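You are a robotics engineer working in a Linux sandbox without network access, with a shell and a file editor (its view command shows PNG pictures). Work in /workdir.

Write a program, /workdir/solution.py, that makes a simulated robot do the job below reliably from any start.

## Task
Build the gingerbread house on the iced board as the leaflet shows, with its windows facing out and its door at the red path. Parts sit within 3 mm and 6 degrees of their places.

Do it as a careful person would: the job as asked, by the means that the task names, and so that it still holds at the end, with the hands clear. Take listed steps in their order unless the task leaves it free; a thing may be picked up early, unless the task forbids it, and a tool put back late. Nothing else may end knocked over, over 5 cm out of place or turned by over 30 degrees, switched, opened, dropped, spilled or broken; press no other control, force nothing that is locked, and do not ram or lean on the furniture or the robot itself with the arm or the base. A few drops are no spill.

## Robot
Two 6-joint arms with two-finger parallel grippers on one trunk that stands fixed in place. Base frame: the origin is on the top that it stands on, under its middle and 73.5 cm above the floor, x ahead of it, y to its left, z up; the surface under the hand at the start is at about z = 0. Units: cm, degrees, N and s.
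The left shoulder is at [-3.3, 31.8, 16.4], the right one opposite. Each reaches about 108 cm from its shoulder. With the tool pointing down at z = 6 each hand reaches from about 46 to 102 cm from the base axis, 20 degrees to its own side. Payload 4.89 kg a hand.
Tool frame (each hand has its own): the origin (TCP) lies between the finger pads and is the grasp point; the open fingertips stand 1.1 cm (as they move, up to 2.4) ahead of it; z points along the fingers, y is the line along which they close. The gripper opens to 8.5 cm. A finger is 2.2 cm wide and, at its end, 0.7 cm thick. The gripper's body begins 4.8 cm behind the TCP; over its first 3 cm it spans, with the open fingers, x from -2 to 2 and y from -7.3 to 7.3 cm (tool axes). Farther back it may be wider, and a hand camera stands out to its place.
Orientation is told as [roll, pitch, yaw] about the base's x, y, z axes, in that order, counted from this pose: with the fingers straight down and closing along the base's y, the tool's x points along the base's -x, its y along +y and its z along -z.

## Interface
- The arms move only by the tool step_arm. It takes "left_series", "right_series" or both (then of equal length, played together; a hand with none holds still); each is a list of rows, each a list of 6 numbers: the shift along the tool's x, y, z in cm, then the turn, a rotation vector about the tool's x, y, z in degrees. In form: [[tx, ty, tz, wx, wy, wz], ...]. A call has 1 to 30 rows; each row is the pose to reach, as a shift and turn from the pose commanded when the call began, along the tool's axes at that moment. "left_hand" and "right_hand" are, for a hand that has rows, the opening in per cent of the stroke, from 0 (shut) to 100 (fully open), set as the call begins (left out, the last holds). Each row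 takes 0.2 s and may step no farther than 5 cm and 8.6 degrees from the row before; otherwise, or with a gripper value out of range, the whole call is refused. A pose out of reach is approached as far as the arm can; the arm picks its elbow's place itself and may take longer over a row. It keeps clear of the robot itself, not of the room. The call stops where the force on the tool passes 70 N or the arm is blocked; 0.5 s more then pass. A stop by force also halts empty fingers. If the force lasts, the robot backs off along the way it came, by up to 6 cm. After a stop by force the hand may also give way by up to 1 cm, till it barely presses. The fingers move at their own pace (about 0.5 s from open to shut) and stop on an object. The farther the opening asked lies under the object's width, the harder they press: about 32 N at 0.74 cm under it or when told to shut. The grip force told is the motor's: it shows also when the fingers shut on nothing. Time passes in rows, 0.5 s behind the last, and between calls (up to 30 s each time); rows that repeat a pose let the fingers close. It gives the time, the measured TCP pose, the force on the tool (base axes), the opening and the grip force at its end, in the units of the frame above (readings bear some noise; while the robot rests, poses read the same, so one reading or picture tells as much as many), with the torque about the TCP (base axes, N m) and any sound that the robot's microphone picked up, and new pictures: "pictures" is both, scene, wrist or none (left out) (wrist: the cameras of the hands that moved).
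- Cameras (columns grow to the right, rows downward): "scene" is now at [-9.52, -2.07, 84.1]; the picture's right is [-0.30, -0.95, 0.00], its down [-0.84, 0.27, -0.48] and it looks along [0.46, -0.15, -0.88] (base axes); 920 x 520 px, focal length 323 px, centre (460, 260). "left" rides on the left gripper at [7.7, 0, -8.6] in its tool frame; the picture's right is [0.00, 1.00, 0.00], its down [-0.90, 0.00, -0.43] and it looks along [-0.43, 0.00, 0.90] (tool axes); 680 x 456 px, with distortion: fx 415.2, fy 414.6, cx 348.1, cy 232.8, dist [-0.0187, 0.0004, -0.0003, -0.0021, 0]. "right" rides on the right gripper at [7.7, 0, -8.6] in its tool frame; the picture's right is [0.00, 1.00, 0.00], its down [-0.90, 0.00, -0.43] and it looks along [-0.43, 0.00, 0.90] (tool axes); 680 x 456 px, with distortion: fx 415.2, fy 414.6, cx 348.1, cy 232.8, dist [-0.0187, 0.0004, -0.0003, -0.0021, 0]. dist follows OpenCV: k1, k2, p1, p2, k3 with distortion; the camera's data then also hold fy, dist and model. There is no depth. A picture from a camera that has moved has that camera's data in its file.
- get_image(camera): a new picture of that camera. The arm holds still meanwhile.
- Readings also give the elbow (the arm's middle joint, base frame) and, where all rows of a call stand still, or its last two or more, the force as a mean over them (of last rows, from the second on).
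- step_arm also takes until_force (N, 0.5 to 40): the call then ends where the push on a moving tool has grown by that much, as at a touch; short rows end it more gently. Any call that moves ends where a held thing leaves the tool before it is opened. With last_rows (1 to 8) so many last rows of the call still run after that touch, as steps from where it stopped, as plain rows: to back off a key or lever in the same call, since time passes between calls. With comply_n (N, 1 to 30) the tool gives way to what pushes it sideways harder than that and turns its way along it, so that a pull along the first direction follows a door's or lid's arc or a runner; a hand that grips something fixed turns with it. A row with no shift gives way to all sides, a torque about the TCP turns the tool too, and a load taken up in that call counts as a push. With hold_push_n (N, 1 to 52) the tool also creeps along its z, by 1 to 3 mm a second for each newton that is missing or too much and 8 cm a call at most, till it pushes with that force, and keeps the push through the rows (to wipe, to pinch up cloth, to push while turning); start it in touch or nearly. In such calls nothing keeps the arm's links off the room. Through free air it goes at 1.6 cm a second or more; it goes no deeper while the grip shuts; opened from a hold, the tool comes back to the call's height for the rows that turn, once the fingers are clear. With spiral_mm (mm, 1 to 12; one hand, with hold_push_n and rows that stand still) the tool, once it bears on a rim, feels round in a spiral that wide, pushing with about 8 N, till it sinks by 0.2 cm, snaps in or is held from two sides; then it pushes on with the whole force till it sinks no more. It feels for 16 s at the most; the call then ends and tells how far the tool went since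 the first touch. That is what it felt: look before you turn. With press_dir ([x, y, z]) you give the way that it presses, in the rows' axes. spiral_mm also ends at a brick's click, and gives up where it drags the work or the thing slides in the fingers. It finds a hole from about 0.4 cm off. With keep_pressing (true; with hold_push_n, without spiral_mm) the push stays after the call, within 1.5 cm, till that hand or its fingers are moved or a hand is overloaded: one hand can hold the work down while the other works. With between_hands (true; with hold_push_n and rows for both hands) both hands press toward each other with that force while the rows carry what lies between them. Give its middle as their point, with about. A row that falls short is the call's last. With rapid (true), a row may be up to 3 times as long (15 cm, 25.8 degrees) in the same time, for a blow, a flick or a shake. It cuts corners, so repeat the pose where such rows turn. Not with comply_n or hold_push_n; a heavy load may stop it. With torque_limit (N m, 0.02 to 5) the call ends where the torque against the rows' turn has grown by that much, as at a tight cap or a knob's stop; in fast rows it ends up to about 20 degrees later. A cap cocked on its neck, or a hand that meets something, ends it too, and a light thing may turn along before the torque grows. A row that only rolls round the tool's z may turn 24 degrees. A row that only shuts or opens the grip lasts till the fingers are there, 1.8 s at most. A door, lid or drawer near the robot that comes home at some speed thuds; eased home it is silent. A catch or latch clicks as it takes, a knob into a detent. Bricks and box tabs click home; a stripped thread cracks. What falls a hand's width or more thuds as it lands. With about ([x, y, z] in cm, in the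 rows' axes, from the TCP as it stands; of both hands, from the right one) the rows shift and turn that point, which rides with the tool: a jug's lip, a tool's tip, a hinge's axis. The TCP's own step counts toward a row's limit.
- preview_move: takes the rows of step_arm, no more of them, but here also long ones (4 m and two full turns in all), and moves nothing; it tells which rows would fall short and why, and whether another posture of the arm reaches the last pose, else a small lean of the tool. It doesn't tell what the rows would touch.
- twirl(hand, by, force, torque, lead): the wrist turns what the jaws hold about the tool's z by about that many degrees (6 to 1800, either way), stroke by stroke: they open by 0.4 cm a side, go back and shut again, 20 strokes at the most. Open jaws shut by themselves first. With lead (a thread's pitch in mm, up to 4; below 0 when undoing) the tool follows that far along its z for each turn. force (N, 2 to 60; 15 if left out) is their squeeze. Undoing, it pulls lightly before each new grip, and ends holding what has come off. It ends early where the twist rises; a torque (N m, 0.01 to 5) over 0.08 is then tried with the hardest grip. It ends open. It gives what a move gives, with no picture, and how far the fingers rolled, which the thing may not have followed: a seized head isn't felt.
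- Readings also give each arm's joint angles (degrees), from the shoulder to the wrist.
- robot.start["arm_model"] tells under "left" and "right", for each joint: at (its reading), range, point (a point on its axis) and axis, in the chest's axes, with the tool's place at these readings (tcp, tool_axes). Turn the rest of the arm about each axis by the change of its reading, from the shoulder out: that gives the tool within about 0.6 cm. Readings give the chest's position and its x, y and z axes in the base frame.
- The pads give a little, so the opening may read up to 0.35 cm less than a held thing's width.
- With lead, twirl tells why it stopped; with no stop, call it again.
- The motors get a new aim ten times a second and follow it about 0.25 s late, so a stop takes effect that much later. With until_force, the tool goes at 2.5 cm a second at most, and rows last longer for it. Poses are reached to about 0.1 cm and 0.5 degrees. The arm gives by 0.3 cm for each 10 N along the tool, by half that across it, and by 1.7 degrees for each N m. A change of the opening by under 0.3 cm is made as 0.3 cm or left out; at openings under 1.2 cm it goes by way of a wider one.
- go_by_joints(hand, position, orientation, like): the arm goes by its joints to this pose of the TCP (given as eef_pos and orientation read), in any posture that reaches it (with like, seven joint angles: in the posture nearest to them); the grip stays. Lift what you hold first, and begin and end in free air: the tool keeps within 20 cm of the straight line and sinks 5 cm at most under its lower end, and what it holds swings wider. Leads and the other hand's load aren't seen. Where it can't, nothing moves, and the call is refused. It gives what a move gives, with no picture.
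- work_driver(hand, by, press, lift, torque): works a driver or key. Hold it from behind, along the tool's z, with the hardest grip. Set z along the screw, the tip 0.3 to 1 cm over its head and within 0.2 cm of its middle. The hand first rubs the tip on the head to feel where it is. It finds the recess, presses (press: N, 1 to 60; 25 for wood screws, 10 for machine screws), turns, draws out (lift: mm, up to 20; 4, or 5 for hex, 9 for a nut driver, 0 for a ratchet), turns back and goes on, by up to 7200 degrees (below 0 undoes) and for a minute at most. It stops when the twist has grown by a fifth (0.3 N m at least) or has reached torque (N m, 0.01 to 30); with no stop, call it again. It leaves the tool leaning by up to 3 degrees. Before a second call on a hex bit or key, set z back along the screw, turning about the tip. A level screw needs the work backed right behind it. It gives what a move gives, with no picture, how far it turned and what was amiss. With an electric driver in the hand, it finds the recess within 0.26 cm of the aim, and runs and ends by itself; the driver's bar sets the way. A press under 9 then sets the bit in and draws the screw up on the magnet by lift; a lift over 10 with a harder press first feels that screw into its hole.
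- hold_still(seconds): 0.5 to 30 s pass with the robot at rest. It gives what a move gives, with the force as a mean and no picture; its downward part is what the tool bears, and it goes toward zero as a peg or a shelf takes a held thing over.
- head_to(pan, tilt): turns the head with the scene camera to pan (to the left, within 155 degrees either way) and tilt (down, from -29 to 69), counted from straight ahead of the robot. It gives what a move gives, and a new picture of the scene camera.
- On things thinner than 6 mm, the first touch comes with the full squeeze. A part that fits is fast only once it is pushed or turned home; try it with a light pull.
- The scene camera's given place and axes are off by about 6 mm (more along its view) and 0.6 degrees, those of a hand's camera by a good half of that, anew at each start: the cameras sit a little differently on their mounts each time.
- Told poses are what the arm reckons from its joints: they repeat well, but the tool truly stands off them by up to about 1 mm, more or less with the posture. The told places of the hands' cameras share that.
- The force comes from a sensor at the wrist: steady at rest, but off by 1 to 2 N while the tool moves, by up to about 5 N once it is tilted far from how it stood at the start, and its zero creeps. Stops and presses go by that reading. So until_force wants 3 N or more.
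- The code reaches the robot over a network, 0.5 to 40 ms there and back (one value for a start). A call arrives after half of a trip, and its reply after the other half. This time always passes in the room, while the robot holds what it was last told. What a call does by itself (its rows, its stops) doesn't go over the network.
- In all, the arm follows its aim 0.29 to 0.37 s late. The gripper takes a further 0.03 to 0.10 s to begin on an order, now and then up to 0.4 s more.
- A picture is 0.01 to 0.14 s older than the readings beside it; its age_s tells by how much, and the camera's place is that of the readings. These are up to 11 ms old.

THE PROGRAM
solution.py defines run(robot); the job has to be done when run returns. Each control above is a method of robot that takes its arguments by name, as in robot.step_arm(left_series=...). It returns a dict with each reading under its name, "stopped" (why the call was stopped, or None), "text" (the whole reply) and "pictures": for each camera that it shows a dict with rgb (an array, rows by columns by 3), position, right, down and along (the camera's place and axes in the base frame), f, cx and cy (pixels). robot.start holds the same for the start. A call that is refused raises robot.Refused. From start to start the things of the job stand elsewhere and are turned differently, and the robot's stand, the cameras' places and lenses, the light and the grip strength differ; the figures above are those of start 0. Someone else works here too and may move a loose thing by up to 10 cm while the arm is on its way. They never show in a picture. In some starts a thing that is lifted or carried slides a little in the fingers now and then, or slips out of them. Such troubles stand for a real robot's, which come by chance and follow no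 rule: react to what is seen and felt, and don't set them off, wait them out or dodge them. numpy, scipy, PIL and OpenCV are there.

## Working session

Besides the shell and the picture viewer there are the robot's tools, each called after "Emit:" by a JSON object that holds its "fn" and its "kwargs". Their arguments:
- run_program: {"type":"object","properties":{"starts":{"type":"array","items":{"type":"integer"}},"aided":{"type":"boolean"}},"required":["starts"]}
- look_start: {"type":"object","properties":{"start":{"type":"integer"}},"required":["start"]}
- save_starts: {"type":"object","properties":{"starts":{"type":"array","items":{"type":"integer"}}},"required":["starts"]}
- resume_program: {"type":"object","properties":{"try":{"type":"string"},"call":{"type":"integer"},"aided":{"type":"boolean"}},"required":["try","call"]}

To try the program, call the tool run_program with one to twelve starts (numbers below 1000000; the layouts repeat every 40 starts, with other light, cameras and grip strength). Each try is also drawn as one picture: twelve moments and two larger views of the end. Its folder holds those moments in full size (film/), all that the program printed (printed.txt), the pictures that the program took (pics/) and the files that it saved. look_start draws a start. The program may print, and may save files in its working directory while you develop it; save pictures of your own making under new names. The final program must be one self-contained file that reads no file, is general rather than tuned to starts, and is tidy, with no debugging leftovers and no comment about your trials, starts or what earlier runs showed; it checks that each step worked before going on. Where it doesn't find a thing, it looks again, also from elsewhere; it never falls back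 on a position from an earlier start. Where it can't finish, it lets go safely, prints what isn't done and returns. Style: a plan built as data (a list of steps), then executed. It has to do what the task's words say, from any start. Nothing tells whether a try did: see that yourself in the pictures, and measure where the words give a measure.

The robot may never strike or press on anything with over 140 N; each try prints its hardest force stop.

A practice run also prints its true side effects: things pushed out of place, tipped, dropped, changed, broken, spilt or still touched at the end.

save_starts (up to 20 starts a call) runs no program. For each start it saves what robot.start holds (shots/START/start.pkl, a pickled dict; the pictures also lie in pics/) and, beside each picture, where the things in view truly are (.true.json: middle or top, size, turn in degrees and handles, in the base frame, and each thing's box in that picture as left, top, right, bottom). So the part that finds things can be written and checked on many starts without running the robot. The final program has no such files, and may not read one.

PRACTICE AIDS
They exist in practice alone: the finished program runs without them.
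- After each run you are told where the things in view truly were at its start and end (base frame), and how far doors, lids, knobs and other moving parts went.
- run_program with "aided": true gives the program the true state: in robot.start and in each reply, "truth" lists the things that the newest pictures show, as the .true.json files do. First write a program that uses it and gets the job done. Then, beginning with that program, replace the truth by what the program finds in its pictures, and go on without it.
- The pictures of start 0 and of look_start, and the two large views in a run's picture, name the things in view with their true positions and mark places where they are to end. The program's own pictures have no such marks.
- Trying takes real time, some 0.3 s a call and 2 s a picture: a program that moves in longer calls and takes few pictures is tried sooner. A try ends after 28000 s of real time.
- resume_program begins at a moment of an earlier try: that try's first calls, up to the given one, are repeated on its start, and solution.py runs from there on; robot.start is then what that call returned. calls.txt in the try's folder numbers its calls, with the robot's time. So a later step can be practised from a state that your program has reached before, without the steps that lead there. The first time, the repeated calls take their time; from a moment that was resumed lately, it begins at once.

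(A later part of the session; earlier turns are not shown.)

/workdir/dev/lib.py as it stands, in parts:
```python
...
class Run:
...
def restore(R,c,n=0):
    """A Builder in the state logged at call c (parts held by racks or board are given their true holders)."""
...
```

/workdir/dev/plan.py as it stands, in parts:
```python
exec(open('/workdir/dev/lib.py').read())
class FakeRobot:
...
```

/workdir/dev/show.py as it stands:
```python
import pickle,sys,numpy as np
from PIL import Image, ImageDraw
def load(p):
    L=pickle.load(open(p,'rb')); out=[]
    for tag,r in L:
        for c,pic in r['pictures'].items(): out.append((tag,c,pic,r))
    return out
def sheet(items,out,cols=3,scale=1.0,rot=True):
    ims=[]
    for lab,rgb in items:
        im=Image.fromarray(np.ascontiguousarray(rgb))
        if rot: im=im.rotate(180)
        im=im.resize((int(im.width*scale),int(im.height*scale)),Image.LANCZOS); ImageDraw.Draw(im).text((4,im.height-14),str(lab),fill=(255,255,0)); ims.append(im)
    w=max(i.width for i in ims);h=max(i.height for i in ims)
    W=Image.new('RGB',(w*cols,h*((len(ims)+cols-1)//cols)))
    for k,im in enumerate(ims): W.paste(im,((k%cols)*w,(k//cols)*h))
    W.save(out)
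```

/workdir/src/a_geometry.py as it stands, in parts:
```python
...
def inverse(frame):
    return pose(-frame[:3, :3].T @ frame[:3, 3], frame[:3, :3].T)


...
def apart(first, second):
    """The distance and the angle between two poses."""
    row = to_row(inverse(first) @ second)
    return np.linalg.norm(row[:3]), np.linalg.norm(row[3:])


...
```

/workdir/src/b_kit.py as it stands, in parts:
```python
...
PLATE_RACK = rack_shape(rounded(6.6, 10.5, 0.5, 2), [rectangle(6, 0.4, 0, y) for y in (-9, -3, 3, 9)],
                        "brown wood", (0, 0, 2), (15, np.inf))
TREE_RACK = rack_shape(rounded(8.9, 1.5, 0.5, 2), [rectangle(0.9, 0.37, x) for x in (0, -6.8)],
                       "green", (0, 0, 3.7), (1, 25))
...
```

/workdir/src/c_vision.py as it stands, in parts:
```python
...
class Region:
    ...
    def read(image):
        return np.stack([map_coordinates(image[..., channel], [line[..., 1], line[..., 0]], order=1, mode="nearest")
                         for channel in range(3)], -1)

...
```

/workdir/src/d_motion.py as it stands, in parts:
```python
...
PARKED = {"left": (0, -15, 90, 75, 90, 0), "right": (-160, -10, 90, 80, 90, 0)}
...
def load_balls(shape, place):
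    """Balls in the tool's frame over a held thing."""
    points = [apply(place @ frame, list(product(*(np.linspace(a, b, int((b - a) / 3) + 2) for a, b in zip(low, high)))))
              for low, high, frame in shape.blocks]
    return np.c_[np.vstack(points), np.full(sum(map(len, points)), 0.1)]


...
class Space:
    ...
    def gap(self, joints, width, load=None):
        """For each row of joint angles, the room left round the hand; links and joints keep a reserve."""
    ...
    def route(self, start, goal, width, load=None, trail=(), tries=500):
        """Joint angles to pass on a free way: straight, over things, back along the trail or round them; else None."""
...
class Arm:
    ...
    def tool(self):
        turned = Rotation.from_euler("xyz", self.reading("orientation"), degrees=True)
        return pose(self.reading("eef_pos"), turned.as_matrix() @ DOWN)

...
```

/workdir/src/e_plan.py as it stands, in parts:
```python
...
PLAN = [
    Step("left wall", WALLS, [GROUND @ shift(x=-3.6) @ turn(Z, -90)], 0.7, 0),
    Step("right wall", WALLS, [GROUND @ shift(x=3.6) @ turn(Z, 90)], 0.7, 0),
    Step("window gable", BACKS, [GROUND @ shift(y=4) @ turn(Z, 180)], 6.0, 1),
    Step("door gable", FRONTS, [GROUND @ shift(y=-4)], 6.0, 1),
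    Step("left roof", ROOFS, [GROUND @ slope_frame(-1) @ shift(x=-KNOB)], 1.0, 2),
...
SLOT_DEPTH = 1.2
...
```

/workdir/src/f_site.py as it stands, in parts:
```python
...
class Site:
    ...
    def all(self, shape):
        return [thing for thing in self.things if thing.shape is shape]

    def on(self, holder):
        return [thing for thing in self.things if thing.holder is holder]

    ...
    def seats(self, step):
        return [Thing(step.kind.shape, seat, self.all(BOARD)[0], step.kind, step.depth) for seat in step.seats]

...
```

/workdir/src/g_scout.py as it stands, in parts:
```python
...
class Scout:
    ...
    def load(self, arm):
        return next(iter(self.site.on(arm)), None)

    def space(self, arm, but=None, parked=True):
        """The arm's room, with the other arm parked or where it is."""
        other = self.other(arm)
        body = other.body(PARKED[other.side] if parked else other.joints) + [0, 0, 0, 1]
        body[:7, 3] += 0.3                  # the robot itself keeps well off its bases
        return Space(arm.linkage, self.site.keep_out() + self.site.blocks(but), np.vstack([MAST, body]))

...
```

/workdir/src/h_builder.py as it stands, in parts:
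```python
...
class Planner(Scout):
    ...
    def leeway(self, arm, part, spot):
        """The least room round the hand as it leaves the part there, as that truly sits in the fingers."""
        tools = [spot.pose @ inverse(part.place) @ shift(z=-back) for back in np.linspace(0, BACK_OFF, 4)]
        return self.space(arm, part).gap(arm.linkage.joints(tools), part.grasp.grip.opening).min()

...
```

```bash
cd /workdir && cat src/g_scout.py
```

```text
# -------------------------------------------------------- getting about, looking

class Scout:
    """Moves the arms about the site, one at a time, and finds what is on it."""

    def __init__(self, robot):
        self.link, self.site = Link(robot), Site()
        self.arms = [Arm(self.link, side) for side in ("left", "right")]

    @property
    def board(self):
        return self.site.all(BOARD)[0]

    def other(self, arm):
        return self.arms[arm is self.arms[0]]

    def load(self, arm):
        return next(iter(self.site.on(arm)), None)

    def space(self, arm, but=None, parked=True):
        """The arm's room, with the other arm parked or where it is."""
        other = self.other(arm)
        body = other.body(PARKED[other.side] if parked else other.joints) + [0, 0, 0, 1]
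        body[:7, 3] += 0.3                  # the robot itself keeps well off its bases
        return Space(arm.linkage, self.site.keep_out() + self.site.blocks(but), np.vstack([MAST, body]))

    def drive(self, arm, joints, width=None, look=False, space=None):
        """Moves the arm by a free way, which it gives; the fingers go to the given opening where they have room."""
        part = self.load(arm)
        load = None if part is None else load_balls(part.shape, part.place)
        space, change = space or self.space(arm, part, parked=False), width is not None and abs(width - arm.width) > 0.3
        if change and space.gap(arm.joints, width)[0] > 1:
            arm.grip(width)
            change = False
        way = space.route(arm.joints, joints, arm.width, load, arm.trail)
        if way is None:
            raise Setback(f"found no free way for the {arm.side} arm")
        arm.trail = []
        if not arm.follow(arm.sweep(way), look=look and not change):
            raise Setback(f"the {arm.side} arm was stopped on its way")
        if change:
            arm.grip(width, look)
        return way

    def park(self, arm):
        if np.abs(arm.joints - PARKED[arm.side]).max() > 3 and self.load(arm) is None:
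            self.drive(arm, np.array(PARKED[arm.side], float))

    def make_room(self, arm):
        """Parks the other arm; if this one is in its way, this one goes first."""
        try:
            self.park(self.other(arm))
        except Setback:
            if self.load(arm) is None:
                self.park(arm)
            else:
                homeward = unit((arm.linkage.shoulder - arm.tool[:3, 3]) * [1, 1, 0])
                self.drive(arm, arm.linkage.joints(pose(12 * homeward + 10 * Z) @ arm.tool)[0])
            self.park(self.other(arm))

    def travel(self, arm, tool, width=None):
        """Brings the tool there, with the other arm out of the way, and takes a picture."""
        self.make_room(arm)
        self.drive(arm, arm.linkage.joints(tool)[0], width, look=True)
        return arm.picture()

    def effort(self, arm, joints):
        """About how long it takes to get there, in tens of seconds."""
        other = self.other(arm)
        return (span(joints - arm.joints) + span(other.joints - PARKED[other.side])) / 200

    def views(self, arm, spots, distance, tilts=(0, -20, 20), space=None):
        """(effort, tool) for the free poses from which the arm's camera has one of the spots in its middle."""
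        aim = pose(-apply(arm.mount, distance * Z))
        tools = np.array([pose(spot) @ turn(Z, yaw) @ pose(axes=DOWN) @ turn(Y, tilt) @ aim
                          for spot, yaw, tilt in product(spots, range(0, 360, 30), tilts)])
        joints = arm.linkage.joints(tools)
        free = (space or self.space(arm)).gap(joints, STROKE) > 2
        return list(zip(self.effort(arm, joints[free]), tools[free]))

    def sees(self, arm, tool, points, but=None):
        """Which of the points the camera would show, past the things and the robot."""
        camera, other = tool @ arm.mount, self.other(arm)
        ahead = apply(inverse(camera), points)
        seen = (np.abs(ahead[:, 0]) < 0.7 * ahead[:, 2]) & (np.abs(ahead[:, 1] / ahead[:, 2] + 0.15) < 0.3)
        if seen.any():
            sight = np.linspace(points[seen], np.broadcast_to(camera[:3, 3], points[seen].shape), 12, axis=1)[:, 1:-3]
            sight = np.concatenate([sight, np.zeros((*sight.shape[:2], 1))], 2)
            limbs = [limb[0] for limb in arm.linkage.balls(arm.linkage.joints(tool))[1:3]]
            robot = np.vstack([MAST, other.body(PARKED[other.side]), *limbs])
            seen[seen] = (ball_gap(sight, robot) > 1) & (block_gap(sight, self.site.blocks(but)) > 0)
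        return seen

    def look_at(self, thing, distance, tilts=(0, -20, 20)):
        """A picture of the thing from the handiest place that shows it, else None."""
        return next(iter(self.look_round(thing, apply(thing.pose, thing.shape.spot), distance, tilts, 1)), None)

    def look_round(self, thing, spot, distance, tilts, count):
        """Pictures of a spot, from directions that differ as much as the room allows."""
        options, chosen = [], []
        for farther in (1, 1.3, 1.7):
            options += [(effort + 4 * farther, arm, tool) for arm in self.arms if self.load(arm) is None
                        for effort, tool in self.views(arm, [spot], farther * distance, tilts)
                        if self.sees(arm, tool, spot[None] + 2 * Z, thing)[0]]
            if len(options) >= 4 * count - 3:
                break
        sides = [unit((tool @ arm.mount)[:3, 3] - spot) for _, arm, tool in options]
        for _ in range(min(count, len(options))):
            chosen.append(max(set(range(len(options))) - set(chosen), key=lambda index: min(
                [8 * np.linalg.norm(sides[index] - sides[old]) for old in chosen], default=0) - options[index][0]))
        return [self.travel(*options[index][1:], STROKE)
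                for index in sorted(chosen, key=lambda index: options[index][1] is not options[chosen[0]][1])]

    def confirm(self, thing, distance, tilts=(0, -20, 20)):
        """Takes a better look at what may be a thing; gives it with its new mark."""
        picture = self.look_at(thing, distance, tilts)
        return (thing, 0.0) if picture is None else self.site.spot(picture, thing.shape, thing.around(14))

    def relocate(self, thing):
        """Looks from farther off for a thing that is not where it was."""
        picture = self.look_at(thing, 34)
        if picture is None or not self.site.refind(picture, thing):
            thing.lost = thing.kind is not None
            raise Setback("something is not where it was")

    def retrieve(self, part):
        """Finds a part that has fallen or gone: by looking round its last place, then round anything unexplained."""
        for spot in chain([part.middle], self.leads(part)):
            part.put(pose(spot - part.middle) @ part.pose)
            pictures = self.look_round(part, np.r_[spot[:2], np.clip(spot[2] - 2, 1, 8)], 30, (5, -15, -30), 4)
            place, mark = self.site.seek(pictures, part) if pictures else (None, 0)
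            if mark > 0.3:
                return self.note(part, place, pictures)
        raise Setback(f"did not find the {part.kind.name}")

    def leads(self, part):
        """Spots of the kit's area where pictures show the part's colours and nothing known explains them."""
        tried = []
        for picture in self.scout(self.site.area(), 6):
            spots = picture.on_level(Surprise(picture, self.site.scene(), self.site.area()).patches(part.shape), 1.5)
            spots = spots[::len(spots) // 500 + 1]
            for old in tried:
                spots = spots[np.linalg.norm(spots - old, axis=1) > 7]
            crowd = (np.linalg.norm(spots[:, None] - spots, axis=2) < 3).sum(1)
            if crowd.max(initial=0) > 20:
                tried.append(spots[crowd.argmax()])
                yield tried[-1]

    def note(self, part, place, pictures):
        """Takes down where a part is seen: in its seat, in a rack, lying as it came, or askew."""
        part.go(Thing(part.shape, place, askew=True))
        part.pictures = pictures
        spots = [(spot, step) for step in self.site.undone() if step.kind is part.kind for spot in self.site.seats(step)]
        for spot, step in spots + [(spot, None) for spot in self.site.slots(part)]:
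            if (part.offset(spot.pose) < TOLERANCE).all():
                part.go(spot)
                part.step = step
                return
            if (part.offset(spot.pose) < (spot.depth + 0.8, 16)).all():
                part.depth = spot.depth
        if part.shape is LOLLIPOP and not part.depth:
            part.place = levelled(place)

    def scout(self, region, count=9):
        """Pictures of the region, each of what has been seen least so far."""
        cells = region.grid(4, 1.0)
        worth = np.ones(len(cells))
        for _ in range(count):
            options = [(effort, arm, tool) for arm in self.arms
                       for effort, tool in self.views(arm, region.grid(12), 42)]
            options = options[::len(options) // 150 + 1]
            if not options:
                return
            seen = [self.sees(arm, tool, cells) for _, arm, tool in options]
            best = np.argmax([worth[shown].sum() / (2 + option[0]) for shown, option in zip(seen, options)])
            worth[seen[best]] *= 0.1
            yield self.travel(*options[best][1:], STROKE)

    def find_bench(self):
        """Clears the head's view and finds the plate rack, from which the bench is laid out."""
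        for arm in self.arms:
            arm.follow(arm.line(shift(z=max(0, 42 - arm.tool[2, 3])) @ arm.tool))
        for arm in self.arms:
            self.park(arm)
        ahead = Region(np.eye(4), (10, -70), (62, 45))
        overviews = (Picture(self.link.call("head_to", pan=pan, tilt=tilt)["pictures"]["scene"])
                     for pan, tilt in ((-25, 58), (10, 50), (-55, 50)))
        for picture in chain(overviews, self.scout(ahead)):
            rack, mark = self.site.spot(picture, PLATE_RACK, ahead)
            if mark > 0.3:
                self.site.bench = rack.pose
                rack, mark = self.confirm(rack, 40, (0, -20))
            self.site.bench = None
            if mark > 0.38:
                self.site.bench = pose(rack.pose[:3, 3] * [1, 1, 0]) @ turn(Z, heading(rack.pose))
                return self.site.add(rack)
        raise Setback("found no rack with the walls and gables")

    def take_stock(self):
        """Looks over the kit's area till everything is found."""
        pictures = self.scout(self.site.area())
        while self.site.missing():
            picture = next(pictures, None)
            if picture is None:
                raise Setback("did not find all of the kit")
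            for shape in self.site.missing():
                thing, mark = self.site.spot(picture, shape, self.site.area())
                if 0.1 < mark < 0.45 and BOARD not in self.site.missing():
                    thing, mark = self.confirm(thing, *((48, (-20, -35)) if shape is LEAFLET else (26,)))
                    mark += 0.07
                if mark >= 0.45:
                    self.site.add(thing)

    def calibrate(self, arm):
        """Finds how the camera truly sits on the hand, from varied views of the board or the plate rack."""
        for model in (self.board, self.site.all(PLATE_RACK)[0]):
            spots = apply(model.pose, np.c_[rectangle(4.5, 3.5), np.full(4, 2)])
            options = [tool for _, tool in sorted(self.views(arm, spots, 24), key=lambda view: view[0])]
            if len(options) >= 12:
                break
        else:
            return
        tools = options[:1]
        while len(tools) < 6:
            tools.append(max(options, key=lambda tool: min(np.dot(apart(tool, old), [4, 1]) for old in tools)))
        tools.sort(key=lambda tool: arm.linkage.joints(tool)[0, 5] * np.sign(-arm.joints[5]))
        pictures = [self.travel(arm, tool, STROKE) for tool in tools]
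        if model is self.board:
            model.place = max((model.place, model.place @ turn(Z, 180)), key=partial(path_shown, pictures))
        flat = pose(model.pose[:3, 3] * [1, 1, 0]) @ turn(Z, heading(model.pose))
        fit = fit_views(self.site.whole(model), pictures,
                        lambda row: [(flat @ from_row(row[:6]), each.tool @ arm.mount @ from_row(row[6:]))
                                     for each in pictures],
                        (1, 1, 0.06, 0.1, 0.1, 3, 0.4, 0.4, 0.4, 0.5, 0.5, 0.5), 1.2, self.site.scene(model))
        if fit.share < 0.5:
            self.relocate(model)
            raise Setback("the views of the board disagree")
        model.place, arm.mount = flat @ from_row(fit.values[:6]), arm.mount @ from_row(fit.values[6:])
        arm.calibrated = True
        for thing in self.site.on(None):
            for picture in thing.pictures:
                if picture.arm is arm and thing is not model:
                    picture.camera = picture.tool @ arm.mount
                    self.site.refind(picture, thing)

    def prepare(self):
        """Makes sure that the bench and the kit are known and that the cameras are calibrated."""
        if self.site.bench is None:
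            self.find_bench()
        self.take_stock()
        for arm in sorted(self.arms, key=lambda arm: self.effort(arm, arm.joints)):
            if not arm.calibrated:
                self.calibrate(arm)
        lost = [part for part in self.site.things if part.lost]
        for part in lost:
            self.retrieve(part)
        if any(part.step is None for part in lost):         # it may have struck others as it fell
            self.inspect()

    def inspect(self):
        """Looks round the house, and more closely at any part that does not seem to sit right any more."""
        parts = self.site.exposed()
        pictures = self.look_round(self.board, apply(self.board.pose, 5 * Z), 30, (-15, -30), 4) if parts else []
        for picture in pictures[:1]:
            self.site.refind(picture, self.board)
        pictures = [self.site.aligned(picture, self.board) for picture in pictures]
        for part in parts:
            if not self.site.sits(pictures, part):
                part.mislay()
                self.retrieve(part)
```

```bash
cd /workdir && cat src/d_motion.py
```

```text
# ------------------------------------------------------- arms and free space

JOINT_LIMITS = np.array([[-170, -95, 14, -66, 12, -175], [170, 112, 159, 273, 168, 175]])
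PARKED = {"left": (0, -15, 90, 75, 90, 0), "right": (-160, -10, 90, 80, 90, 0)}
STROKE = 8.48
CEILING = 50                        # the tool keeps under the head
MAST = np.vstack([np.linspace((0, 0, 10, 2.2), (-16, 0, 80, 2.2), 30), np.linspace((-10, 0, 9, 2), (5.5, 0, 9, 2), 9),
                  [(0, 0, 0, 4.8), (0, 0, 4, 4.3)]])
GRIPPER_BODY = np.array([(0, y, -7, 2.1) for y in (-2.2, 0, 2.2)] + [(0, 0, -12.5, 4.3), (0, 0, -17, 4.6)]
                        + [(-4.1, y, z, 1.8) for y in (-0.7, 0.7) for z in (-9.6, -11.3)]
                        + [(5.2, 0, -11.5, 1), (7.9, 0, -10, 2)])


def hand_balls(width):
    """Balls (x, y, z, radius) in the tool's frame that hold the gripper and its camera."""
    tip, pad = fingertip(width), width / 2
    top = [np.interp(width, [0, 2.1, 4.2, 8.5], values) for values in ([5.8, 6.15, 6.4, 6.5], [-6.35, -6.95, -7.5, -8.9])]
    finger = [(x, pad + 0.35, tip - back, 0.37) for x in (-0.74, 0.74) for back in (0.37, 1.2, 2.4)]
    finger += [(0, pad + 0.7, tip - back, 0.7) for back in (1.2, 2.4, 3.6)]
    finger += [(x, *knuckle, 0.65) for x in (-1.2, 0, 1.2) for knuckle in np.linspace((pad + 2.75, tip - 5), top, 6)]
    return np.vstack([finger, np.multiply(finger, [1, -1, 1, 1]), GRIPPER_BODY])


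def load_balls(shape, place):
    """Balls in the tool's frame over a held thing."""
    points = [apply(place @ frame, list(product(*(np.linspace(a, b, int((b - a) / 3) + 2) for a, b in zip(low, high)))))
              for low, high, frame in shape.blocks]
    return np.c_[np.vstack(points), np.full(sum(map(len, points)), 0.1)]


def carried(tools, balls):
    """Balls of the tool's frame in the base frame, for each pose of the tool."""
    places = balls[:, :3] @ tools[:, :3, :3].transpose(0, 2, 1) + tools[:, None, :3, 3]
    return np.concatenate([places, np.broadcast_to(balls[:, 3:], (*places.shape[:2], 1))], 2)


def ball_gap(balls, others):
    """For each pose, the least gap between two sets of balls."""
    first, second = balls[..., :3], np.swapaxes(others[..., :3], -1, -2)
    squares = (first ** 2).sum(-1)[..., None] - 2 * first @ second + (second ** 2).sum(-2)[..., None, :]
    return (np.sqrt(np.abs(squares)) - balls[..., 3:] - others[..., None, :, 3]).min((1, 2))


def block_gap(balls, blocks):
    """For each pose, the least gap between balls and any of the blocks, each in its own measure; at most 9."""
    gap = np.minimum(4 * (balls[..., 2] - balls[..., 3]).min(1), 9)        # the table may be grazed
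    bounds = list(product(*zip((balls[..., :3] - balls[..., 3:]).min((0, 1)), (balls[..., :3] + balls[..., 3:]).max((0, 1)))))
    for low, high, frame, measure in blocks:
        back = inverse(frame)
        points = apply(back, bounds)
        if np.maximum(low - points.max(0), points.min(0) - high).max() > measure * gap.max():
            continue
        gap = np.minimum(gap, (block_distance(apply(back, balls[..., :3]), low, high) - balls[..., 3]).min(1) / measure)
    return gap


def span(change):
    """How large a change of the joint angles is; the outer joints count for less."""
    return np.abs(change * np.array([1, 1, 1, 0.6, 0.5, 0.3])).max(-1)


class Linkage:
    """One arm's geometry, with the elbow up."""

    def __init__(self, side):
        self.sign = 1 if side == "right" else -1
        self.shoulder = np.array([6, -42 * self.sign, 16.39])

    def chain(self, joints):
        """For rows of joint angles: the tool's poses, the sideways axis, the elbow and the wrist's joints."""
        swing, lift, bend, nod, lean, roll = np.radians(np.atleast_2d(joints)).T[..., None]
        ahead = np.cos(swing) * X + self.sign * np.sin(swing) * Y
        aside = self.sign * np.cross(Z, ahead)
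        pitch = lift + bend - nod
        out = ahead * np.cos(pitch) - Z * np.sin(pitch)
        tool_z = aside * np.cos(lean) - (Z * np.cos(pitch) + ahead * np.sin(pitch)) * np.sin(lean)
        tool_x = -out * np.cos(roll) - self.sign * np.cross(tool_z, out) * np.sin(roll)
        elbow = self.shoulder + 42.5 * (ahead * np.sin(lift) + Z * np.cos(lift))
        first = elbow + 39.2 * (ahead * np.sin(lift + bend) + Z * np.cos(lift + bend))
        second = first + 13.4 * aside
        third = second + 10 * out
        tools = np.tile(np.eye(4), (len(out), 1, 1))
        tools[:, :3] = np.stack([tool_x, np.cross(tool_z, tool_x), tool_z, third + 24.2 * tool_z], 2)
        return tools, aside, elbow, first, second, third

    def joints(self, tools):
        """The joint angles for poses of the tool; not a number where a pose is out of reach."""
        tools = np.reshape(tools, (-1, 4, 4))
        tool_x, tool_z = tools[:, :3, 0], tools[:, :3, 2]
        wrist = tools[:, :3, 3] - 24.2 * tool_z - self.shoulder
        with np.errstate(invalid="ignore"):
            swing = self.sign * np.arctan2(wrist[:, 1], wrist[:, 0]) - np.arcsin(13.4 / np.hypot(*wrist.T[:2]))
            swing = (swing + np.pi) % (2 * np.pi) - np.pi
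            ahead = np.cos(swing)[:, None] * X + self.sign * np.sin(swing)[:, None] * Y
            lean = np.arccos(np.clip(self.sign * (np.cross(Z, ahead) * tool_z).sum(1), -1, 1))
            pitch = np.arctan2(-(tool_z * ahead).sum(1), -tool_z[:, 2])
            out = ahead * np.cos(pitch)[:, None] - Z * np.sin(pitch)[:, None]
            far, high = ((wrist - 10 * out) * ahead).sum(1), (wrist - 10 * out)[:, 2]
            bend = np.arccos((far ** 2 + high ** 2 - 42.5 ** 2 - 39.2 ** 2) / (2 * 42.5 * 39.2))
            lift = np.arctan2(far, high) - np.arctan2(39.2 * np.sin(bend), 42.5 + 39.2 * np.cos(bend))
            roll = np.arctan2(-self.sign * (np.cross(tool_z, out) * tool_x).sum(1), -(out * tool_x).sum(1))
        return np.degrees([swing, lift, bend, lift + bend - pitch, lean, roll]).T

    def balls(self, joints):
        """The tool's poses, and balls over the arm: base and upper arm, forearm, wrist."""
        tools, aside, elbow, first, second, third = self.chain(joints)

        def limb(start, end, radius, count):
            places = np.linspace(start, end, count, axis=1)
            return np.concatenate([places, np.full((*places.shape[:2], 1), radius)], 2)

        shoulder = np.broadcast_to(self.shoulder, elbow.shape)
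        upper = [limb(shoulder - 14 * Z, shoulder + Z, 6.8, 4), limb(shoulder + 5 * aside, shoulder + 15 * aside, 6.5, 3),
                 limb(shoulder + 13.8 * aside, elbow + 13.8 * aside, 5.5, 10), limb(elbow + 15 * aside, elbow, 6.3, 4)]
        wrist = [limb(first - aside, second, 4.4, 5), limb(second, third, 4.4, 3),
                 limb(third - tools[:, :3, 2], third + 4 * tools[:, :3, 2], 4.4, 2)]
        return tools, np.hstack(upper), limb(elbow + 0.7 * aside, first + 0.7 * aside, 4.4, 10), np.hstack(wrist)


class Space:
    """Tells how freely one arm stands among blocks and the rest of the robot."""

    def __init__(self, linkage, blocks, rest):
        self.linkage, self.blocks, self.rest = linkage, blocks, rest

    def gap(self, joints, width, load=None):
        """For each row of joint angles, the room left round the hand; links and joints keep a reserve."""
        joints = np.atleast_2d(joints)
        gaps = np.minimum(joints - JOINT_LIMITS[0], JOINT_LIMITS[1] - joints).min(1) / 3 - 0.7
        gaps[np.isnan(gaps)] = -99
        good = gaps > 0
        if good.any():
            tools, upper, fore, wrist = self.linkage.balls(joints[good])
            hand = carried(tools, hand_balls(width) if load is None else np.vstack([hand_balls(width), load]))
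            links = np.hstack([upper[:, 10:], fore, wrist])
            off_axis = np.hypot(*(wrist[:, 7, :2] - self.linkage.shoulder[:2]).T)
            gaps[good] = np.min([gaps[good], block_gap(hand, self.blocks), block_gap(links, self.blocks) - 1,
                                 CEILING - tools[:, 2, 3], 2 * (off_axis - 15.5),
                                 ball_gap(np.hstack([upper[:, 5:], fore, wrist, hand]), self.rest) - 1.4,
                                 ball_gap(np.hstack([wrist, hand]), upper[:, :15]) - 2.3,
                                 ball_gap(hand, fore) - 2.3], axis=0)
        return gaps

    def route(self, start, goal, width, load=None, trail=(), tries=500):
        """Joint angles to pass on a free way: straight, over things, back along the trail or round them; else None."""
        ends = np.array([start, goal])
        room = self.gap(ends, width, load)

        def passable(first, last, clearance=1.8):
            """The way has to keep well clear, less so just at its ends."""
            joints = np.linspace(first, last, int(span(last - first) / 1.2) + 2)
            wanted = np.minimum((room + 0.1 * span(joints[:, None] - ends)).min(1) - 0.15, clearance)
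            return all((self.gap(joints[some], width, load) >= wanted[some]).all()
                       for some in (slice(None, None, 7), slice(None)))

        tools, chance = self.linkage.chain(ends)[0], np.random.default_rng(0)
        ways = [[start, goal]]
        for height in tools[:, 2, 3].min() + np.array([3, 6, 10, 15, 22, 30, 38]):
            over = self.linkage.joints([shift(z=max(height - tool[2, 3], 0)) @ tool for tool in tools])
            ways += [] if np.isnan(over).any() else [[start, *over, goal]]
        for clearance, way in [*product((3.2, 1.8), ways), *[(0.5, [start, *trail[::-1], goal])] * (len(trail) > 0)]:
            if all(passable(*leg, clearance) for leg in zip(way, way[1:])):
                return way
        trees = [[[start]], [[goal]]]           # ways that grow from both ends till they meet
        for index in range(tries):
            own, opposite = trees[index % 2], trees[1 - index % 2]
            way = own[chance.integers(len(own)) * (index % 6 > 1)]
            new = way[-1] + chance.uniform(5, 30) * chance.normal([0, -0.3, 0, -0.2, 0, 0], 0.7)
            if passable(way[-1], new):
                own.append(way + [new])
                for rest in sorted(opposite, key=lambda rest: span(rest[-1] - new))[:3]:
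                    if passable(new, rest[-1]):
                        return (own[-1] + rest[::-1])[::1 - 2 * (index % 2)]
        return None


class Arm:
    """Moves one arm and takes its camera's pictures."""

    def __init__(self, link, side):
        self.link, self.side, self.linkage = link, side, Linkage(side)
        self.latest = Picture(link.robot.start["pictures"][side])
        self.mount = inverse(self.tool) @ self.latest.camera
        self.calibrated = False
        self.trail = []                     # the joint angles by which it came to watch the other hand
        self.table = (0, None)              # the most table that a picture has shown, and its tone

    def reading(self, name):
        return np.array(self.link.state[f"{self.side}_{name}"], float)

    @property
    def tool(self):
        turned = Rotation.from_euler("xyz", self.reading("orientation"), degrees=True)
        return pose(self.reading("eef_pos"), turned.as_matrix() @ DOWN)

    pose = tool                             # as the holder of a part

    @property
    def joints(self):
        joints = self.linkage.joints(self.tool)[0]
        return np.delete(self.reading("joint angles"), 2) if np.isnan(joints).any() else joints

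    @property
    def width(self):
        return float(self.reading("grip_width"))

    def body(self, joints):
        tools, *links = self.linkage.balls(joints)
        return np.hstack([*links, carried(tools, hand_balls(self.width))])[0]

    def cover(self):
        """The arm as it hides things from the other hand's camera."""
        balls = np.vstack([self.linkage.balls(self.joints)[3][0], carried(self.tool[None], GRIPPER_BODY)[0]])
        return [(finger_solids(self.width), self.tool), ([Ball(None, ball[3], ball[:3]) for ball in balls], np.eye(4))]

    def follow(self, poses, width=None, look=False, **options):
        """Plays poses of the tool, one a row; tells whether it got through them."""
        poses = list(poses) + [poses[-1]] * (2 if look else 0)
        if width is not None:
            options[f"{self.side}_hand"] = float(np.clip(100 * width / STROKE, 0, 100))
        while poses:
            back, rows = inverse(self.tool), []
            while poses and len(rows) < 30 and (not rows or np.linalg.norm(rows[-1][3:]) < 140):
                rows.append(to_row(back @ poses.pop(0)).tolist())
            options["pictures"] = "wrist" if look and not poses else "none"
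            reply = self.link.call("step_arm", **{f"{self.side}_series": rows}, **options)
            if reply["stopped"] or "out of reach" in reply["text"]:
                return False
        return True

    def line(self, goal, step=4.0, start=None):
        start = self.tool if start is None else start
        row = to_row(inverse(start) @ goal)
        count = int(max(np.linalg.norm(row[:3]) / step, np.linalg.norm(row[3:]) / min(7, 4 * step))) + 1
        return [start @ from_row(row * (i + 1) / count) for i in range(count)]

    def sweep(self, stations, step=4.2):
        """Poses of the tool as the joints go evenly from station to station."""
        poses = []
        for first, last in zip(stations, stations[1:]):
            tools = self.linkage.chain(np.linspace(first, last, 40))[0]
            steps = np.array([apart(a, b) for a, b in zip(tools, tools[1:])]) / [step, 1.7 * step]
            effort = np.r_[0, np.maximum(steps.max(1), np.abs(last - first).max() / 39 / 9 + 1e-9).cumsum()]
            shares = np.interp(np.linspace(0, effort[-1], int(effort[-1]) + 2)[1:], effort, np.linspace(0, 1, 40))
            poses += list(self.linkage.chain(first + np.r_[shares, 1][:, None] * (last - first))[0])
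        return poses

    def grip(self, width, look=False):
        self.follow([self.tool] * 2, width, look)

    def holds(self, grip):
        return self.reading("finger_force") >= 0.3 * grip.hold

    def back_off(self, distance):
        self.follow(self.line(self.tool @ shift(z=-distance), 1.5), look=True)

    def picture(self):
        """What the hand's camera shows now."""
        if self.side not in self.link.state["pictures"]:
            self.link.call("step_arm", **{f"{self.side}_series": [[0.0] * 6] * 2}, pictures="wrist")
        self.latest = Picture(self.link.state["pictures"][self.side])
        self.table = max((self.latest.table, self.latest.tint), self.table, key=lambda seen: seen[0])
        self.latest.tint = self.table[1]
        return self.view_from(self.tool)

    def view_from(self, tool):
        """The latest picture as if it were taken with the tool there."""
        picture = copy(self.latest)
        picture.arm, picture.tool, picture.camera = self, tool, tool @ self.mount
        picture.cover = [(finger_solids(self.width), tool)]
        return picture


class Link:
    """The robot and its latest reply."""

    def __init__(self, robot):
        self.robot, self.state = robot, robot.start

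    def call(self, control, **arguments):
        try:
            self.state = getattr(self.robot, control)(**arguments)
        except self.robot.Refused as refusal:
            raise Setback(f"the robot refused a move: {refusal}")
        return self.state
```

```bash
cd /workdir && sed -n 60,275p runs/038_start33/trace.txt | cut -c1-200 | grep -v "sight\|measure\|  \. \|gauge\|clear_hands" | head -90; python - <<'E'
exec(open('/workdir/dev/lib.py').read())
R=Run('038_start33') if 0 else None
import pickle
L=pickle.load(open('/workdir/runs/038_start33/log.pkl','rb'))
for e in L[205:211]: print(e['call'],e['side'],e['stack'],e['args'],e['state']['text'][:300].replace('\n',' | '))
E
cat dev/lib.py
```

```text
      [36 136s] SETBACK in hover the right arm was stopped on its way
[36 136s] do left wall
  [37 138s] retrieve wall
    [46 176s] seek  -> (<27.45,3.83,1.96 h-92.4 t73.0> 0.65) cpu6.4
    [46 176s] NOTED wall <27.45,3.83,1.96 h-92.4 t73.0> askew True depth 0.0 (array([-0.08, -0.05,  0.12]), -92.0, 107)
  [46 176s] inspect 
  [46 176s] choose left wall -> (Move(5.85 left wall <27.45,3.83,1.96 h-92.4 t73.0> grasp6.0<-2.58,2.01,3.00 h8.0 t90.0> to wall<24.14,-4.26,5.91 h-92.1 t45.9>) Move(0.00 right wall <27.45,3.83,1.96 h
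  [46 176s] take left wall grasp6.0<-2.58,2.01,3.00 h8.0 t90.0>
    [58 219s]   TRUE held off (tool) [ 0.12 -0.01 -0.07] yaw -93.0 tilt 108 vs <27.49,3.90,4.88 h-92.3 t73.2>
  [58 219s] take  -> True 
  [59 223s]   TRUE held off (tool) [ 0.11  0.09 -0.08] yaw -93.0 tilt 47 vs <24.14,-4.28,5.98 h-92.3 t46.1>
  [59 223s] take right wall grasp0.6<2.35,0.00,6.20 h180.0 t15.0>
        [62 236s] fit_held  -> (<24.19,-4.34,6.03 h-92.4 t46.1> 0.90) 
        [63 238s] fit_held  -> (<24.19,-4.36,6.03 h-92.4 t46.1> 0.79) 
        [64 242s] fit_held  -> (<24.19,-4.20,6.01 h-92.4 t46.1> 0.81) 
    [67 246s] let_go left 
  [69 249s] take  -> True 
  [69 249s] deliver right wall wall<40.77,-16.07,1.35 h178.8 t0.1>
    [69 249s] set_in right wall wall<40.77,-16.07,1.35 h178.8 t0.1>
      [69 249s] hover right wall wall<40.77,-16.07,1.35 h178.8 t0.1>
        [71 259s]   TRUE held off (tool) [ 0.07 -0.06  0.34] yaw 64.0 tilt 42 vs <33.38,-9.98,9.52 h64.0 t40.8>
        [72 265s]   TRUE held off (tool) [ 0.07 -0.03  0.32] yaw 179.0 tilt 1 vs <40.75,-16.14,5.09 h178.7 t0.1>
      [72 265s] post_watcher right wall <40.80,-16.12,1.40 h178.8 t0.3>
      [74 272s] post_watcher  -> left 
      [75 273s]   TRUE held off (tool) [ 0.07 -0.04  0.34] yaw 179.0 tilt 1 vs <40.74,-16.15,5.10 h178.7 t0.1>
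        [75 273s] fit_held  -> (<40.88,-16.15,4.87 h178.7 t0.8> 0.87) 
      [76 274s]   TRUE held off (tool) [-0.06  0.02  0.09] yaw 179.0 tilt 0 vs <40.83,-16.17,5.10 h178.7 t0.2>
        [77 281s]   TRUE held off (tool) [-0.09  0.02  0.03] yaw 179.0 tilt 0 vs <40.77,-16.07,1.45 h179.2 t0.2>
      [77 281s] lower right wall <40.80,-16.12,1.40 h178.8 t0.3> [ 0. -0.  1.] .. -> 0.06 
      [77 281s] let_go right 
    [81 286s] set_in  -> ( ) 
    [81 286s] sits ( ) wall -> True 
    [81 286s] NOTED wall <40.80,-16.12,1.40 h178.8 t0.3> left wall (array([-0.1 ,  0.03,  0.  ]), 179.0, 0)
[81 286s] do right wall
  [81 286s] choose right wall -> (Move(3.04 right wall <34.50,1.51,0.38 h-90.1 t0.3> grasp0.6<2.35,0.00,6.20 h180.0 t15.0> to wall<40.65,-23.32,1.36 h-1.2 t0.3>)) 
  [81 286s] take right wall grasp0.6<2.35,0.00,6.20 h180.0 t15.0>
    [91 315s]   TRUE held off (tool) [-0.04  0.02 -0.05] yaw -90.0 tilt 0 vs <34.50,1.54,4.56 h-89.9 t0.3>
  [91 315s] take  -> True 
  [91 315s] deliver right wall wall<40.65,-23.32,1.36 h-1.2 t0.3>
    [91 315s] set_in right wall wall<40.65,-23.32,1.36 h-1.2 t0.3>
      [91 315s] hover right wall wall<40.65,-23.32,1.36 h-1.2 t0.3>
        [92 321s]   TRUE held off (tool) [ 0.    0.03 -0.1 ] yaw -1.0 tilt 0 vs <40.66,-23.33,5.11 h-1.2 t0.2>
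      [92 321s] post_watcher right wall <40.62,-23.25,1.35 h-1.1 t0.1>
      [93 328s] post_watcher  -> left 
      [94 329s]   TRUE held off (tool) [-0.02 -0.06 -0.01] yaw -1.0 tilt 0 vs <40.66,-23.34,5.10 h-1.2 t0.2>
        [94 329s] fit_held  -> (<40.75,-23.34,5.19 h-1.2 t0.6> 0.81) 
      [95 330s]   TRUE held off (tool) [0.06 0.02 0.03] yaw -1.0 tilt 1 vs <40.68,-23.21,5.01 h-1.3 t0.3>
        [96 336s]   TRUE held off (tool) [ 0.04 -0.03  0.02] yaw -1.0 tilt 3 vs <40.65,-23.28,1.81 h-1.2 t0.2>
        [97 337s]   TRUE held off (tool) [ 0.05  0.02 -0.03] yaw -1.0 tilt 3 vs <40.54,-23.33,1.96 h-1.2 t0.2>
      [97 337s] lower right wall <40.62,-23.25,1.35 h-1.1 t0.1> [-0.  0.  1.] .. -> 0.61 
      [98 340s]   TRUE held off (tool) [ 0.09  0.01 -0.03] yaw -1.0 tilt 3 vs <40.68,-23.22,5.05 h-0.7 t0.2>
      [100 342s]   TRUE held off (tool) [ 0.08  0.01 -0.04] yaw -1.0 tilt 3 vs <40.67,-23.22,5.04 h-0.7 t0.2>
        [100 342s] fit_held  -> (<40.57,-23.22,5.09 h-0.8 t1.8> 0.79) 
      [101 344s]   TRUE held off (tool) [0.05 0.03 0.07] yaw -1.0 tilt 1 vs <40.56,-23.24,5.05 h-1.1 t0.2>
        [102 350s]   TRUE held off (tool) [0.04 0.05 0.04] yaw -1.0 tilt 0 vs <40.66,-23.27,1.43 h-1.2 t0.4>
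        [103 351s]   TRUE held off (tool) [0.03 0.07 0.04] yaw -1.0 tilt 0 vs <40.65,-23.29,1.53 h-1.2 t0.4>
      [103 351s] lower right wall <40.62,-23.25,1.35 h-1.1 t0.1> [-0.  0.  1.] .. -> 0.18 
      [103 351s] let_go right 
    [107 357s] set_in  -> ( ) cpu1.4
    [107 357s] sits ( ) wall -> True 
    [107 357s] NOTED wall <40.62,-23.25,1.35 h-1.1 t0.1> right wall (array([-0.02, -0.05,  0.05]), -1.0, 0)
[107 357s] do window gable
  [107 357s] choose window gable -> (Move(1.38 right gable <46.52,1.46,0.38 h-90.1 t0.2> grasp0.6<0.00,0.00,8.55 h-0.0 t0.0> to gable<44.69,-19.74,1.34 h88.9 t0.1>)) 
  [107 357s] take right gable grasp0.6<0.00,0.00,8.55 h-0.0 t0.0>
    [117 384s]   TRUE held off (tool) [ 0.1   0.05 -0.01] yaw -90.0 tilt 0 vs <46.42,1.59,4.64 h-90.4 t0.3>
  [117 384s] take  -> True 
  [117 384s] deliver right gable gable<44.69,-19.74,1.34 h88.9 t0.1>
    [117 384s] set_in right gable gable<44.69,-19.74,1.34 h88.9 t0.1>
      [117 384s] hover right gable gable<44.69,-19.74,1.34 h88.9 t0.1>
        [118 390s]   TRUE held off (tool) [ 0.1 -0.  -0. ] yaw 124.0 tilt 0 vs <45.75,-16.10,15.05 h123.6 t0.1>
        [119 393s]   TRUE held off (tool) [ 0.08 -0.   -0.03] yaw 89.0 tilt 0 vs <44.73,-19.69,10.32 h88.7 t0.3>
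      [119 393s] post_watcher right gable <44.71,-19.74,1.38 h88.8 t0.2>
      [120 398s] post_watcher  -> left 
      [121 400s]   TRUE held off (tool) [ 0.08  0.01 -0.03] yaw 89.0 tilt 0 vs <44.72,-19.69,10.32 h88.7 t0.3>
        [121 400s] fit_held  -> (<44.73,-19.60,10.34 h88.7 t0.3> 0.77) 
      [122 401s]   TRUE held off (tool) [ 0.07  0.04 -0.05] yaw 89.0 tilt 0 vs <44.69,-19.68,10.40 h88.7 t0.3>
        [123 407s]   TRUE held off (tool) [0.14 0.05 0.02] yaw 89.0 tilt 0 vs <44.63,-19.77,6.07 h89.1 t0.4>
        [124 414s]   TRUE held off (tool) [ 0.08 -0.02  0.01] yaw 89.0 tilt 0 vs <44.75,-19.80,1.96 h88.7 t0.4>
        [125 415s]   TRUE held off (tool) [ 0.09 -0.01 -0.08] yaw 89.0 tilt 0 vs <44.74,-19.80,2.07 h88.7 t0.3>
      [125 415s] lower right gable <44.71,-19.74,1.38 h88.8 t0.2> [-0.  0.  1.] .. -> 0.68 
      [126 416s]   TRUE held off (tool) [0.17 0.01 0.01] yaw 89.0 tilt 1 vs <44.73,-19.68,2.56 h88.8 t0.4>
      [128 418s]   TRUE held off (tool) [ 0.18  0.01 -0.  ] yaw 89.0 tilt 1 vs <44.71,-19.69,2.55 h88.7 t0.3>
        [128 418s] fit_held  -> (<44.72,-19.63,2.51 h88.7 t0.7> 0.81) 
      [129 420s]   TRUE held off (tool) [-0.03 -0.04 -0.07] yaw 89.0 tilt 0 vs <44.75,-19.67,2.48 h88.7 t0.1>
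        [130 424s]   TRUE held off (tool) [ 0.04 -0.01 -0.09] yaw 89.0 tilt 0 vs <44.71,-19.77,1.46 h89.1 t0.3>
      [130 424s] lower right gable <44.71,-19.74,1.38 h88.8 t0.2> [-0.  0.  1.] .. -> 0.07 
      [130 424s] let_go right 
    [134 429s] set_in  -> ( ) cpu1.6
    [134 429s] sits ( ) gable -> True 
    [134 429s] NOTED gable <44.71,-19.74,1.38 h88.8 t0.2> window gable (array([ 0.  , -0.08,  0.07]), 89.0, 0)
206 right ['do', 'take', 'let_go'] {'right_hand': 30.660377358490557, 'pictures': 'none'} clock: 663.5 | left_eef_pos: [15.03, -23.97, 9.97] | left_orientation: [-44.7, -0.2, -102.6] | left_contact_force: [-1.7, 0.0, 1.0] | left_mean force: [-1.83, 0.11, 0.98] | left_moment: [0.01, -0.29, -0.01] | left_grip_width: 0.55 | left_finger_force: 4.6 | left_joint angles: [59.4, 42.2, 0.0, 70.5, 78.7, 59.1, -52
207 right ['do', 'take', 'let_go'] {'pictures': 'wrist'} clock: 665.8 | left_eef_pos: [15.03, -23.98, 9.97] | left_orientation: [-44.7, -0.2, -102.6] | left_contact_force: [-2.0, 0.2, 1.1] | left_mean force: [-1.86, 0.12, 0.99] | left_moment: [-0.02, -0.33, 0.0] | left_grip_width: 0.55 | left_finger_force: 4.3 | left_joint angles: [59.4, 42.2, 0.0, 70.5, 78.7, 59.1, -52.
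208 left ['do'] {'pictures': 'none'} clock: 673.9 | left_eef_pos: [13.52, -12.05, 19.88] | left_orientation: [-44.0, 0.0, -102.3] | left_contact_force: [1.1, -1.6, -4.3] | left_moment: [0.03, -0.68, 0.07] | left_grip_width: 1.17 | left_finger_force: 19.5 | left_joint angles: [55.0, 21.8, 0.0, 87.3, 73.7, 61.9, -56.5] | left_elbow: [14.5, 28.7, 55.92] | 
209 left ['withdraw'] {'pictures': 'none'} clock: 689.6 | left_eef_pos: [11.89, -0.18, 29.95] | left_orientation: [-44.6, -0.2, -102.6] | left_contact_force: [-1.8, 0.2, 0.4] | left_moment: [-0.01, -0.29, -0.02] | left_grip_width: 0.55 | left_finger_force: 4.0 | left_joint angles: [48.6, 3.5, 0.0, 94.4, 59.4, 65.4, -62.7] | left_elbow: [7.2, 39.6, 58.79] | ri
210 right ['withdraw'] {'pictures': 'none'} clock: 696.5 | left_eef_pos: [11.91, -0.21, 29.95] | left_orientation: [-44.7, -0.2, -102.6] | left_contact_force: [-1.9, 0.3, 0.2] | left_moment: [-0.03, -0.28, 0.0] | left_grip_width: 0.55 | left_finger_force: 4.3 | left_joint angles: [48.6, 3.6, 0.0, 94.3, 59.4, 65.5, -62.7] | left_elbow: [7.29, 39.5, 58.81] | rig
211 right ['withdraw'] {'pictures': 'none'} clock: 701.2 | left_eef_pos: [11.91, -0.21, 29.95] | left_orientation: [-44.7, -0.2, -102.6] | left_contact_force: [-1.6, 0.3, 0.2] | left_moment: [-0.02, -0.24, 0.0] | left_grip_width: 0.55 | left_finger_force: 4.3 | left_joint angles: [48.6, 3.6, 0.0, 94.3, 59.4, 65.5, -62.7] | left_elbow: [7.29, 39.5, 58.81] | rig
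import sys,glob,json,pickle,time,os
for f in sorted(glob.glob('/workdir/src/*.py')): exec(compile(open(f).read(),f,'exec'))
from PIL import Image, ImageDraw
sys.path.insert(0,'/workdir/dev')
from show import load, sheet
np.set_printoptions(precision=3,suppress=True,linewidth=170)
SH={'iced stone board':BOARD,'gingerbread wall':WALL,'door gable':DOOR_GABLE,'window gable':WINDOW_GABLE,'gingerbread roof':ROOF,'pink ridge wafer':WAFER,'red chimney':CHIMNEY,'biscuit tree':TREE,'orange lollipop':LOLLIPOP,'gingerbread leaflet':LEAFLET}
def things(t): return t['things'] if isinstance(t,dict) else t
def start_truth(s):
    out={}
    for f in glob.glob(f'/workdir/shots/{s}/pics/*.true.json'):
        for t in things(json.load(open(f))): out[(t['name'],tuple(t['centre']))]=t
    return list(out.values())
def tpose(t):
    sh=SH[t['name']]; c=np.array(t['centre'],float)
    if sh is LOLLIPOP: return None
    return pose([c[0],c[1],t['foot_top_z'][0]])@turn(Z,t['yaw'])
def draw(pic,scene,scale=2,box=None,marks=True):
    im=np.clip(pic.rgb,0,255).astype('u1'); im=cv2.resize(im,None,fx=scale,fy=scale,interpolation=cv2.INTER_CUBIC)
    for k,(sh,T) in enumerate(scene):
        P,px,n,a,b=borders(pic,sh,T,[(s.solids,t) for j,(s,t) in enumerate(scene) if j!=k])
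        if not len(P): continue
        off,ok=find_borders(pic,px,n,a,b,2)
        for p,o,g in zip(px,off,ok):
            cv2.circle(im,tuple(np.rint((p+.5)*scale-.5).astype(int)),1,(0,255,0) if g and abs(o)<1.2 else (255,0,255),-1)
    if box is not None: im=im[int(box[1]*scale):int(box[3]*scale),int(box[0]*scale):int(box[2]*scale)]
    return im
def crop_box(pic,sh,T,pad=25):
    o=pic.pixels(apply(T,corners(sh))); return np.r_[np.maximum(o.min(0)-pad,0),np.minimum(o.max(0)+pad,pic.size)]
COLS=np.array([(90,130,200),(255,255,255),(60,60,60),(140,70,20),(220,180,110),(255,130,200),(220,0,0),(0,200,0),(255,140,0),(255,255,0)])
def classmap(p): return (p.chances().astype('f4')@COLS).clip(0,255).astype('u1')
def tool_of(r,side): return pose(r[side+'_eef_pos'],Rotation.from_euler('xyz',r[side+'_orientation'],degrees=True).as_matrix()@DOWN)
def wpic(d,mount=None,tint=None):
    tag,c,pic,r=d; p=Picture(pic); p.tool=tool_of(r,c)
    if mount is not None: p.camera=p.tool@mount
    if tint is not None: p.tint=tint
    p.cover=[(finger_solids(r[c+'_grip_width']),p.tool)]
    return p
SH.update({'plate rack':PLATE_RACK,'tree rack':TREE_RACK})
class Run:
    def __init__(s,name): s.L={e['call']:e for e in pickle.load(open(f'/workdir/runs/{name}/log.pkl','rb'))}
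    def pic(s,c):
        e=s.L[c]; side,d=next(iter(e['pics'].items())); d=dict(d,rgb=cv2.imdecode(d['rgb'],1)); p=Picture(d); p.raw=d['rgb']; p.side=side
        if side!='scene':
            n=s.L.get(c+1,e); p.tool=tool_of(e['state'],side); p.camera=p.tool@e['mounts'][side]
            if n['tints'][side] is not None: p.tint=n['tints'][side]
            p.cover=[(finger_solids(e['state'][side+'_grip_width']),p.tool)]
        return p
    def scene(s,c): return [(SH[n],T) for n,T,h in s.L[c]['things']]
    def withpics(s,a=0,b=9999): return [c for c,e in s.L.items() if e['pics'] and a<=c<=b]
    def truth(s,c):
        t=s.L[c]['state'].get('truth'); return things(t) if t else []
class FakeRobot0:
    def __init__(s,n): s.start=pickle.load(open(f'/workdir/shots/{n}/start.pkl','rb'))
def restore(R,c,n=0):
    """A Builder in the state logged at call c (parts held by racks or board are given their true holders)."""
    b=Builder(FakeRobot0(n)); e=R.L[c]; b.link.state=dict(e['state'],pictures={}); S=b.site; S.bench=e['bench']
    for a in b.arms: a.mount=e['mounts'][a.side]; a.calibrated=True
    for name,T,h in e['things']:
        sh=SH[name]; S.things.append(Thing(sh,T,None,next((s.kind for s in PLAN if s.kind.shape is sh),None)))
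    for t,(name,T,h) in zip(S.things,e['things']):
        if h: t.holder=b.arms[h=='right'] if h in('left','right') else S.all(SH[h])[0]; t.put(T)
    return b
```

```bash
cd /workdir && cat > /tmp/t33.py <<'E'
exec(open('/workdir/dev/lib.py').read())
R=Run('038_start33')
for c in (207,208):
    b=restore(R,c); L,Rt=b.arms; part=b.load(L)
    g=[g for g in part.kind.grasps]
    part.grasp=min(g,key=lambda g:apart(inverse(g.place),part.place)[0]+apart(inverse(g.place),part.place)[1]/10)
    for t in b.site.on(b.site.all(PLATE_RACK)[0])+b.site.on(b.site.all(TREE_RACK)[0]): t.depth=SLOT_DEPTH
    print(c,'L',L.joints,'R',Rt.joints, L.tool[:3,3],Rt.tool[:3,3])
    sp=b.space(Rt,None,False); print(' R gap now',sp.gap(Rt.joints,Rt.width),'parked',sp.gap(np.array(PARKED['right'],float),Rt.width))
    t0=time.time(); print(' route',sp.route(Rt.joints,np.array(PARKED['right'],float),Rt.width) is not None,time.time()-t0)
    sp=b.space(L,part,False); print(' L gap',sp.gap(L.joints,L.width,load_balls(part.shape,part.place)))
    for nm,f in(('stops',b.stops),('any',b.anywhere)):
        P=f(part); lw=np.array([b.leeway(L,part,p) for p in P]); print(' ',nm,len(P),np.sort(lw)[::-1][:6])
    print(' seat',[b.leeway(L,part,s) for s in b.site.seats(PLAN[3])])
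E
python /tmp/t33.py; python dev/zoom.py 2>&1 | tail -3; cat dev/zoom.py
```

```text
207 L [ 59.372  42.177  70.508  78.657  59.055 -52.993] R [  92.646  -12.133  139.01   112.134  132.943 -139.141] [ 15.03 -23.98   9.97] [  7.81 -14.3   14.74]
 R gap now [2.431] parked [2.633]
 route False 7.963896751403809
 L gap [3.763]
  stops 1 [-0.823]
  any 0 []
 seat [np.float64(-0.7945529191859482)]
208 L [ 55.039  21.74   87.309  73.703  61.872 -56.388] R [  92.945  -12.038  138.679  111.688  133.139 -138.721] [ 13.52 -12.05  19.88] [  7.72 -14.18  14.92]
 R gap now [-0.712] parked [2.633]
 route False 9.064168691635132
 L gap [-3.013]
  stops 1 [-0.823]
  any 0 []
 seat [np.float64(-0.7945529191859411)]
  File "/workdir/dev/show.py", line 14, in sheet
    w=max(i.width for i in ims);h=max(i.height for i in ims)
ValueError: max() iterable argument is empty
# zoom.py name run:call ... : crops round the held (or named) part, with the model's edges
exec(open('/workdir/dev/lib.py').read())
ims=[]
for x in sys.argv[2:]:
    run,c=x.split(':'); R=Run(run)
    for c in [k for y in c.split(',') for k in (R.withpics(*map(int,y.split('-'))) if '-' in y else [int(y)])]:
        if not R.L[c]['pics']: continue
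        p=R.pic(c)
        th=[t for t in R.L[c]['things'] if sys.argv[1] in t[0]]; th=[t for t in th if t[2] in('left','right')] or th
        name,T,h=th[0]; sh=SH[name]; box=crop_box(p,sh,T,30); s=min(310/(box[2:]-box[:2]).max(),6)
        im=draw(p,[(sh,T)],s,box); ims.append((f'{run[4:]} {c} {p.side}',im))
sheet(ims,'/tmp/a.png',4,1,False)
```

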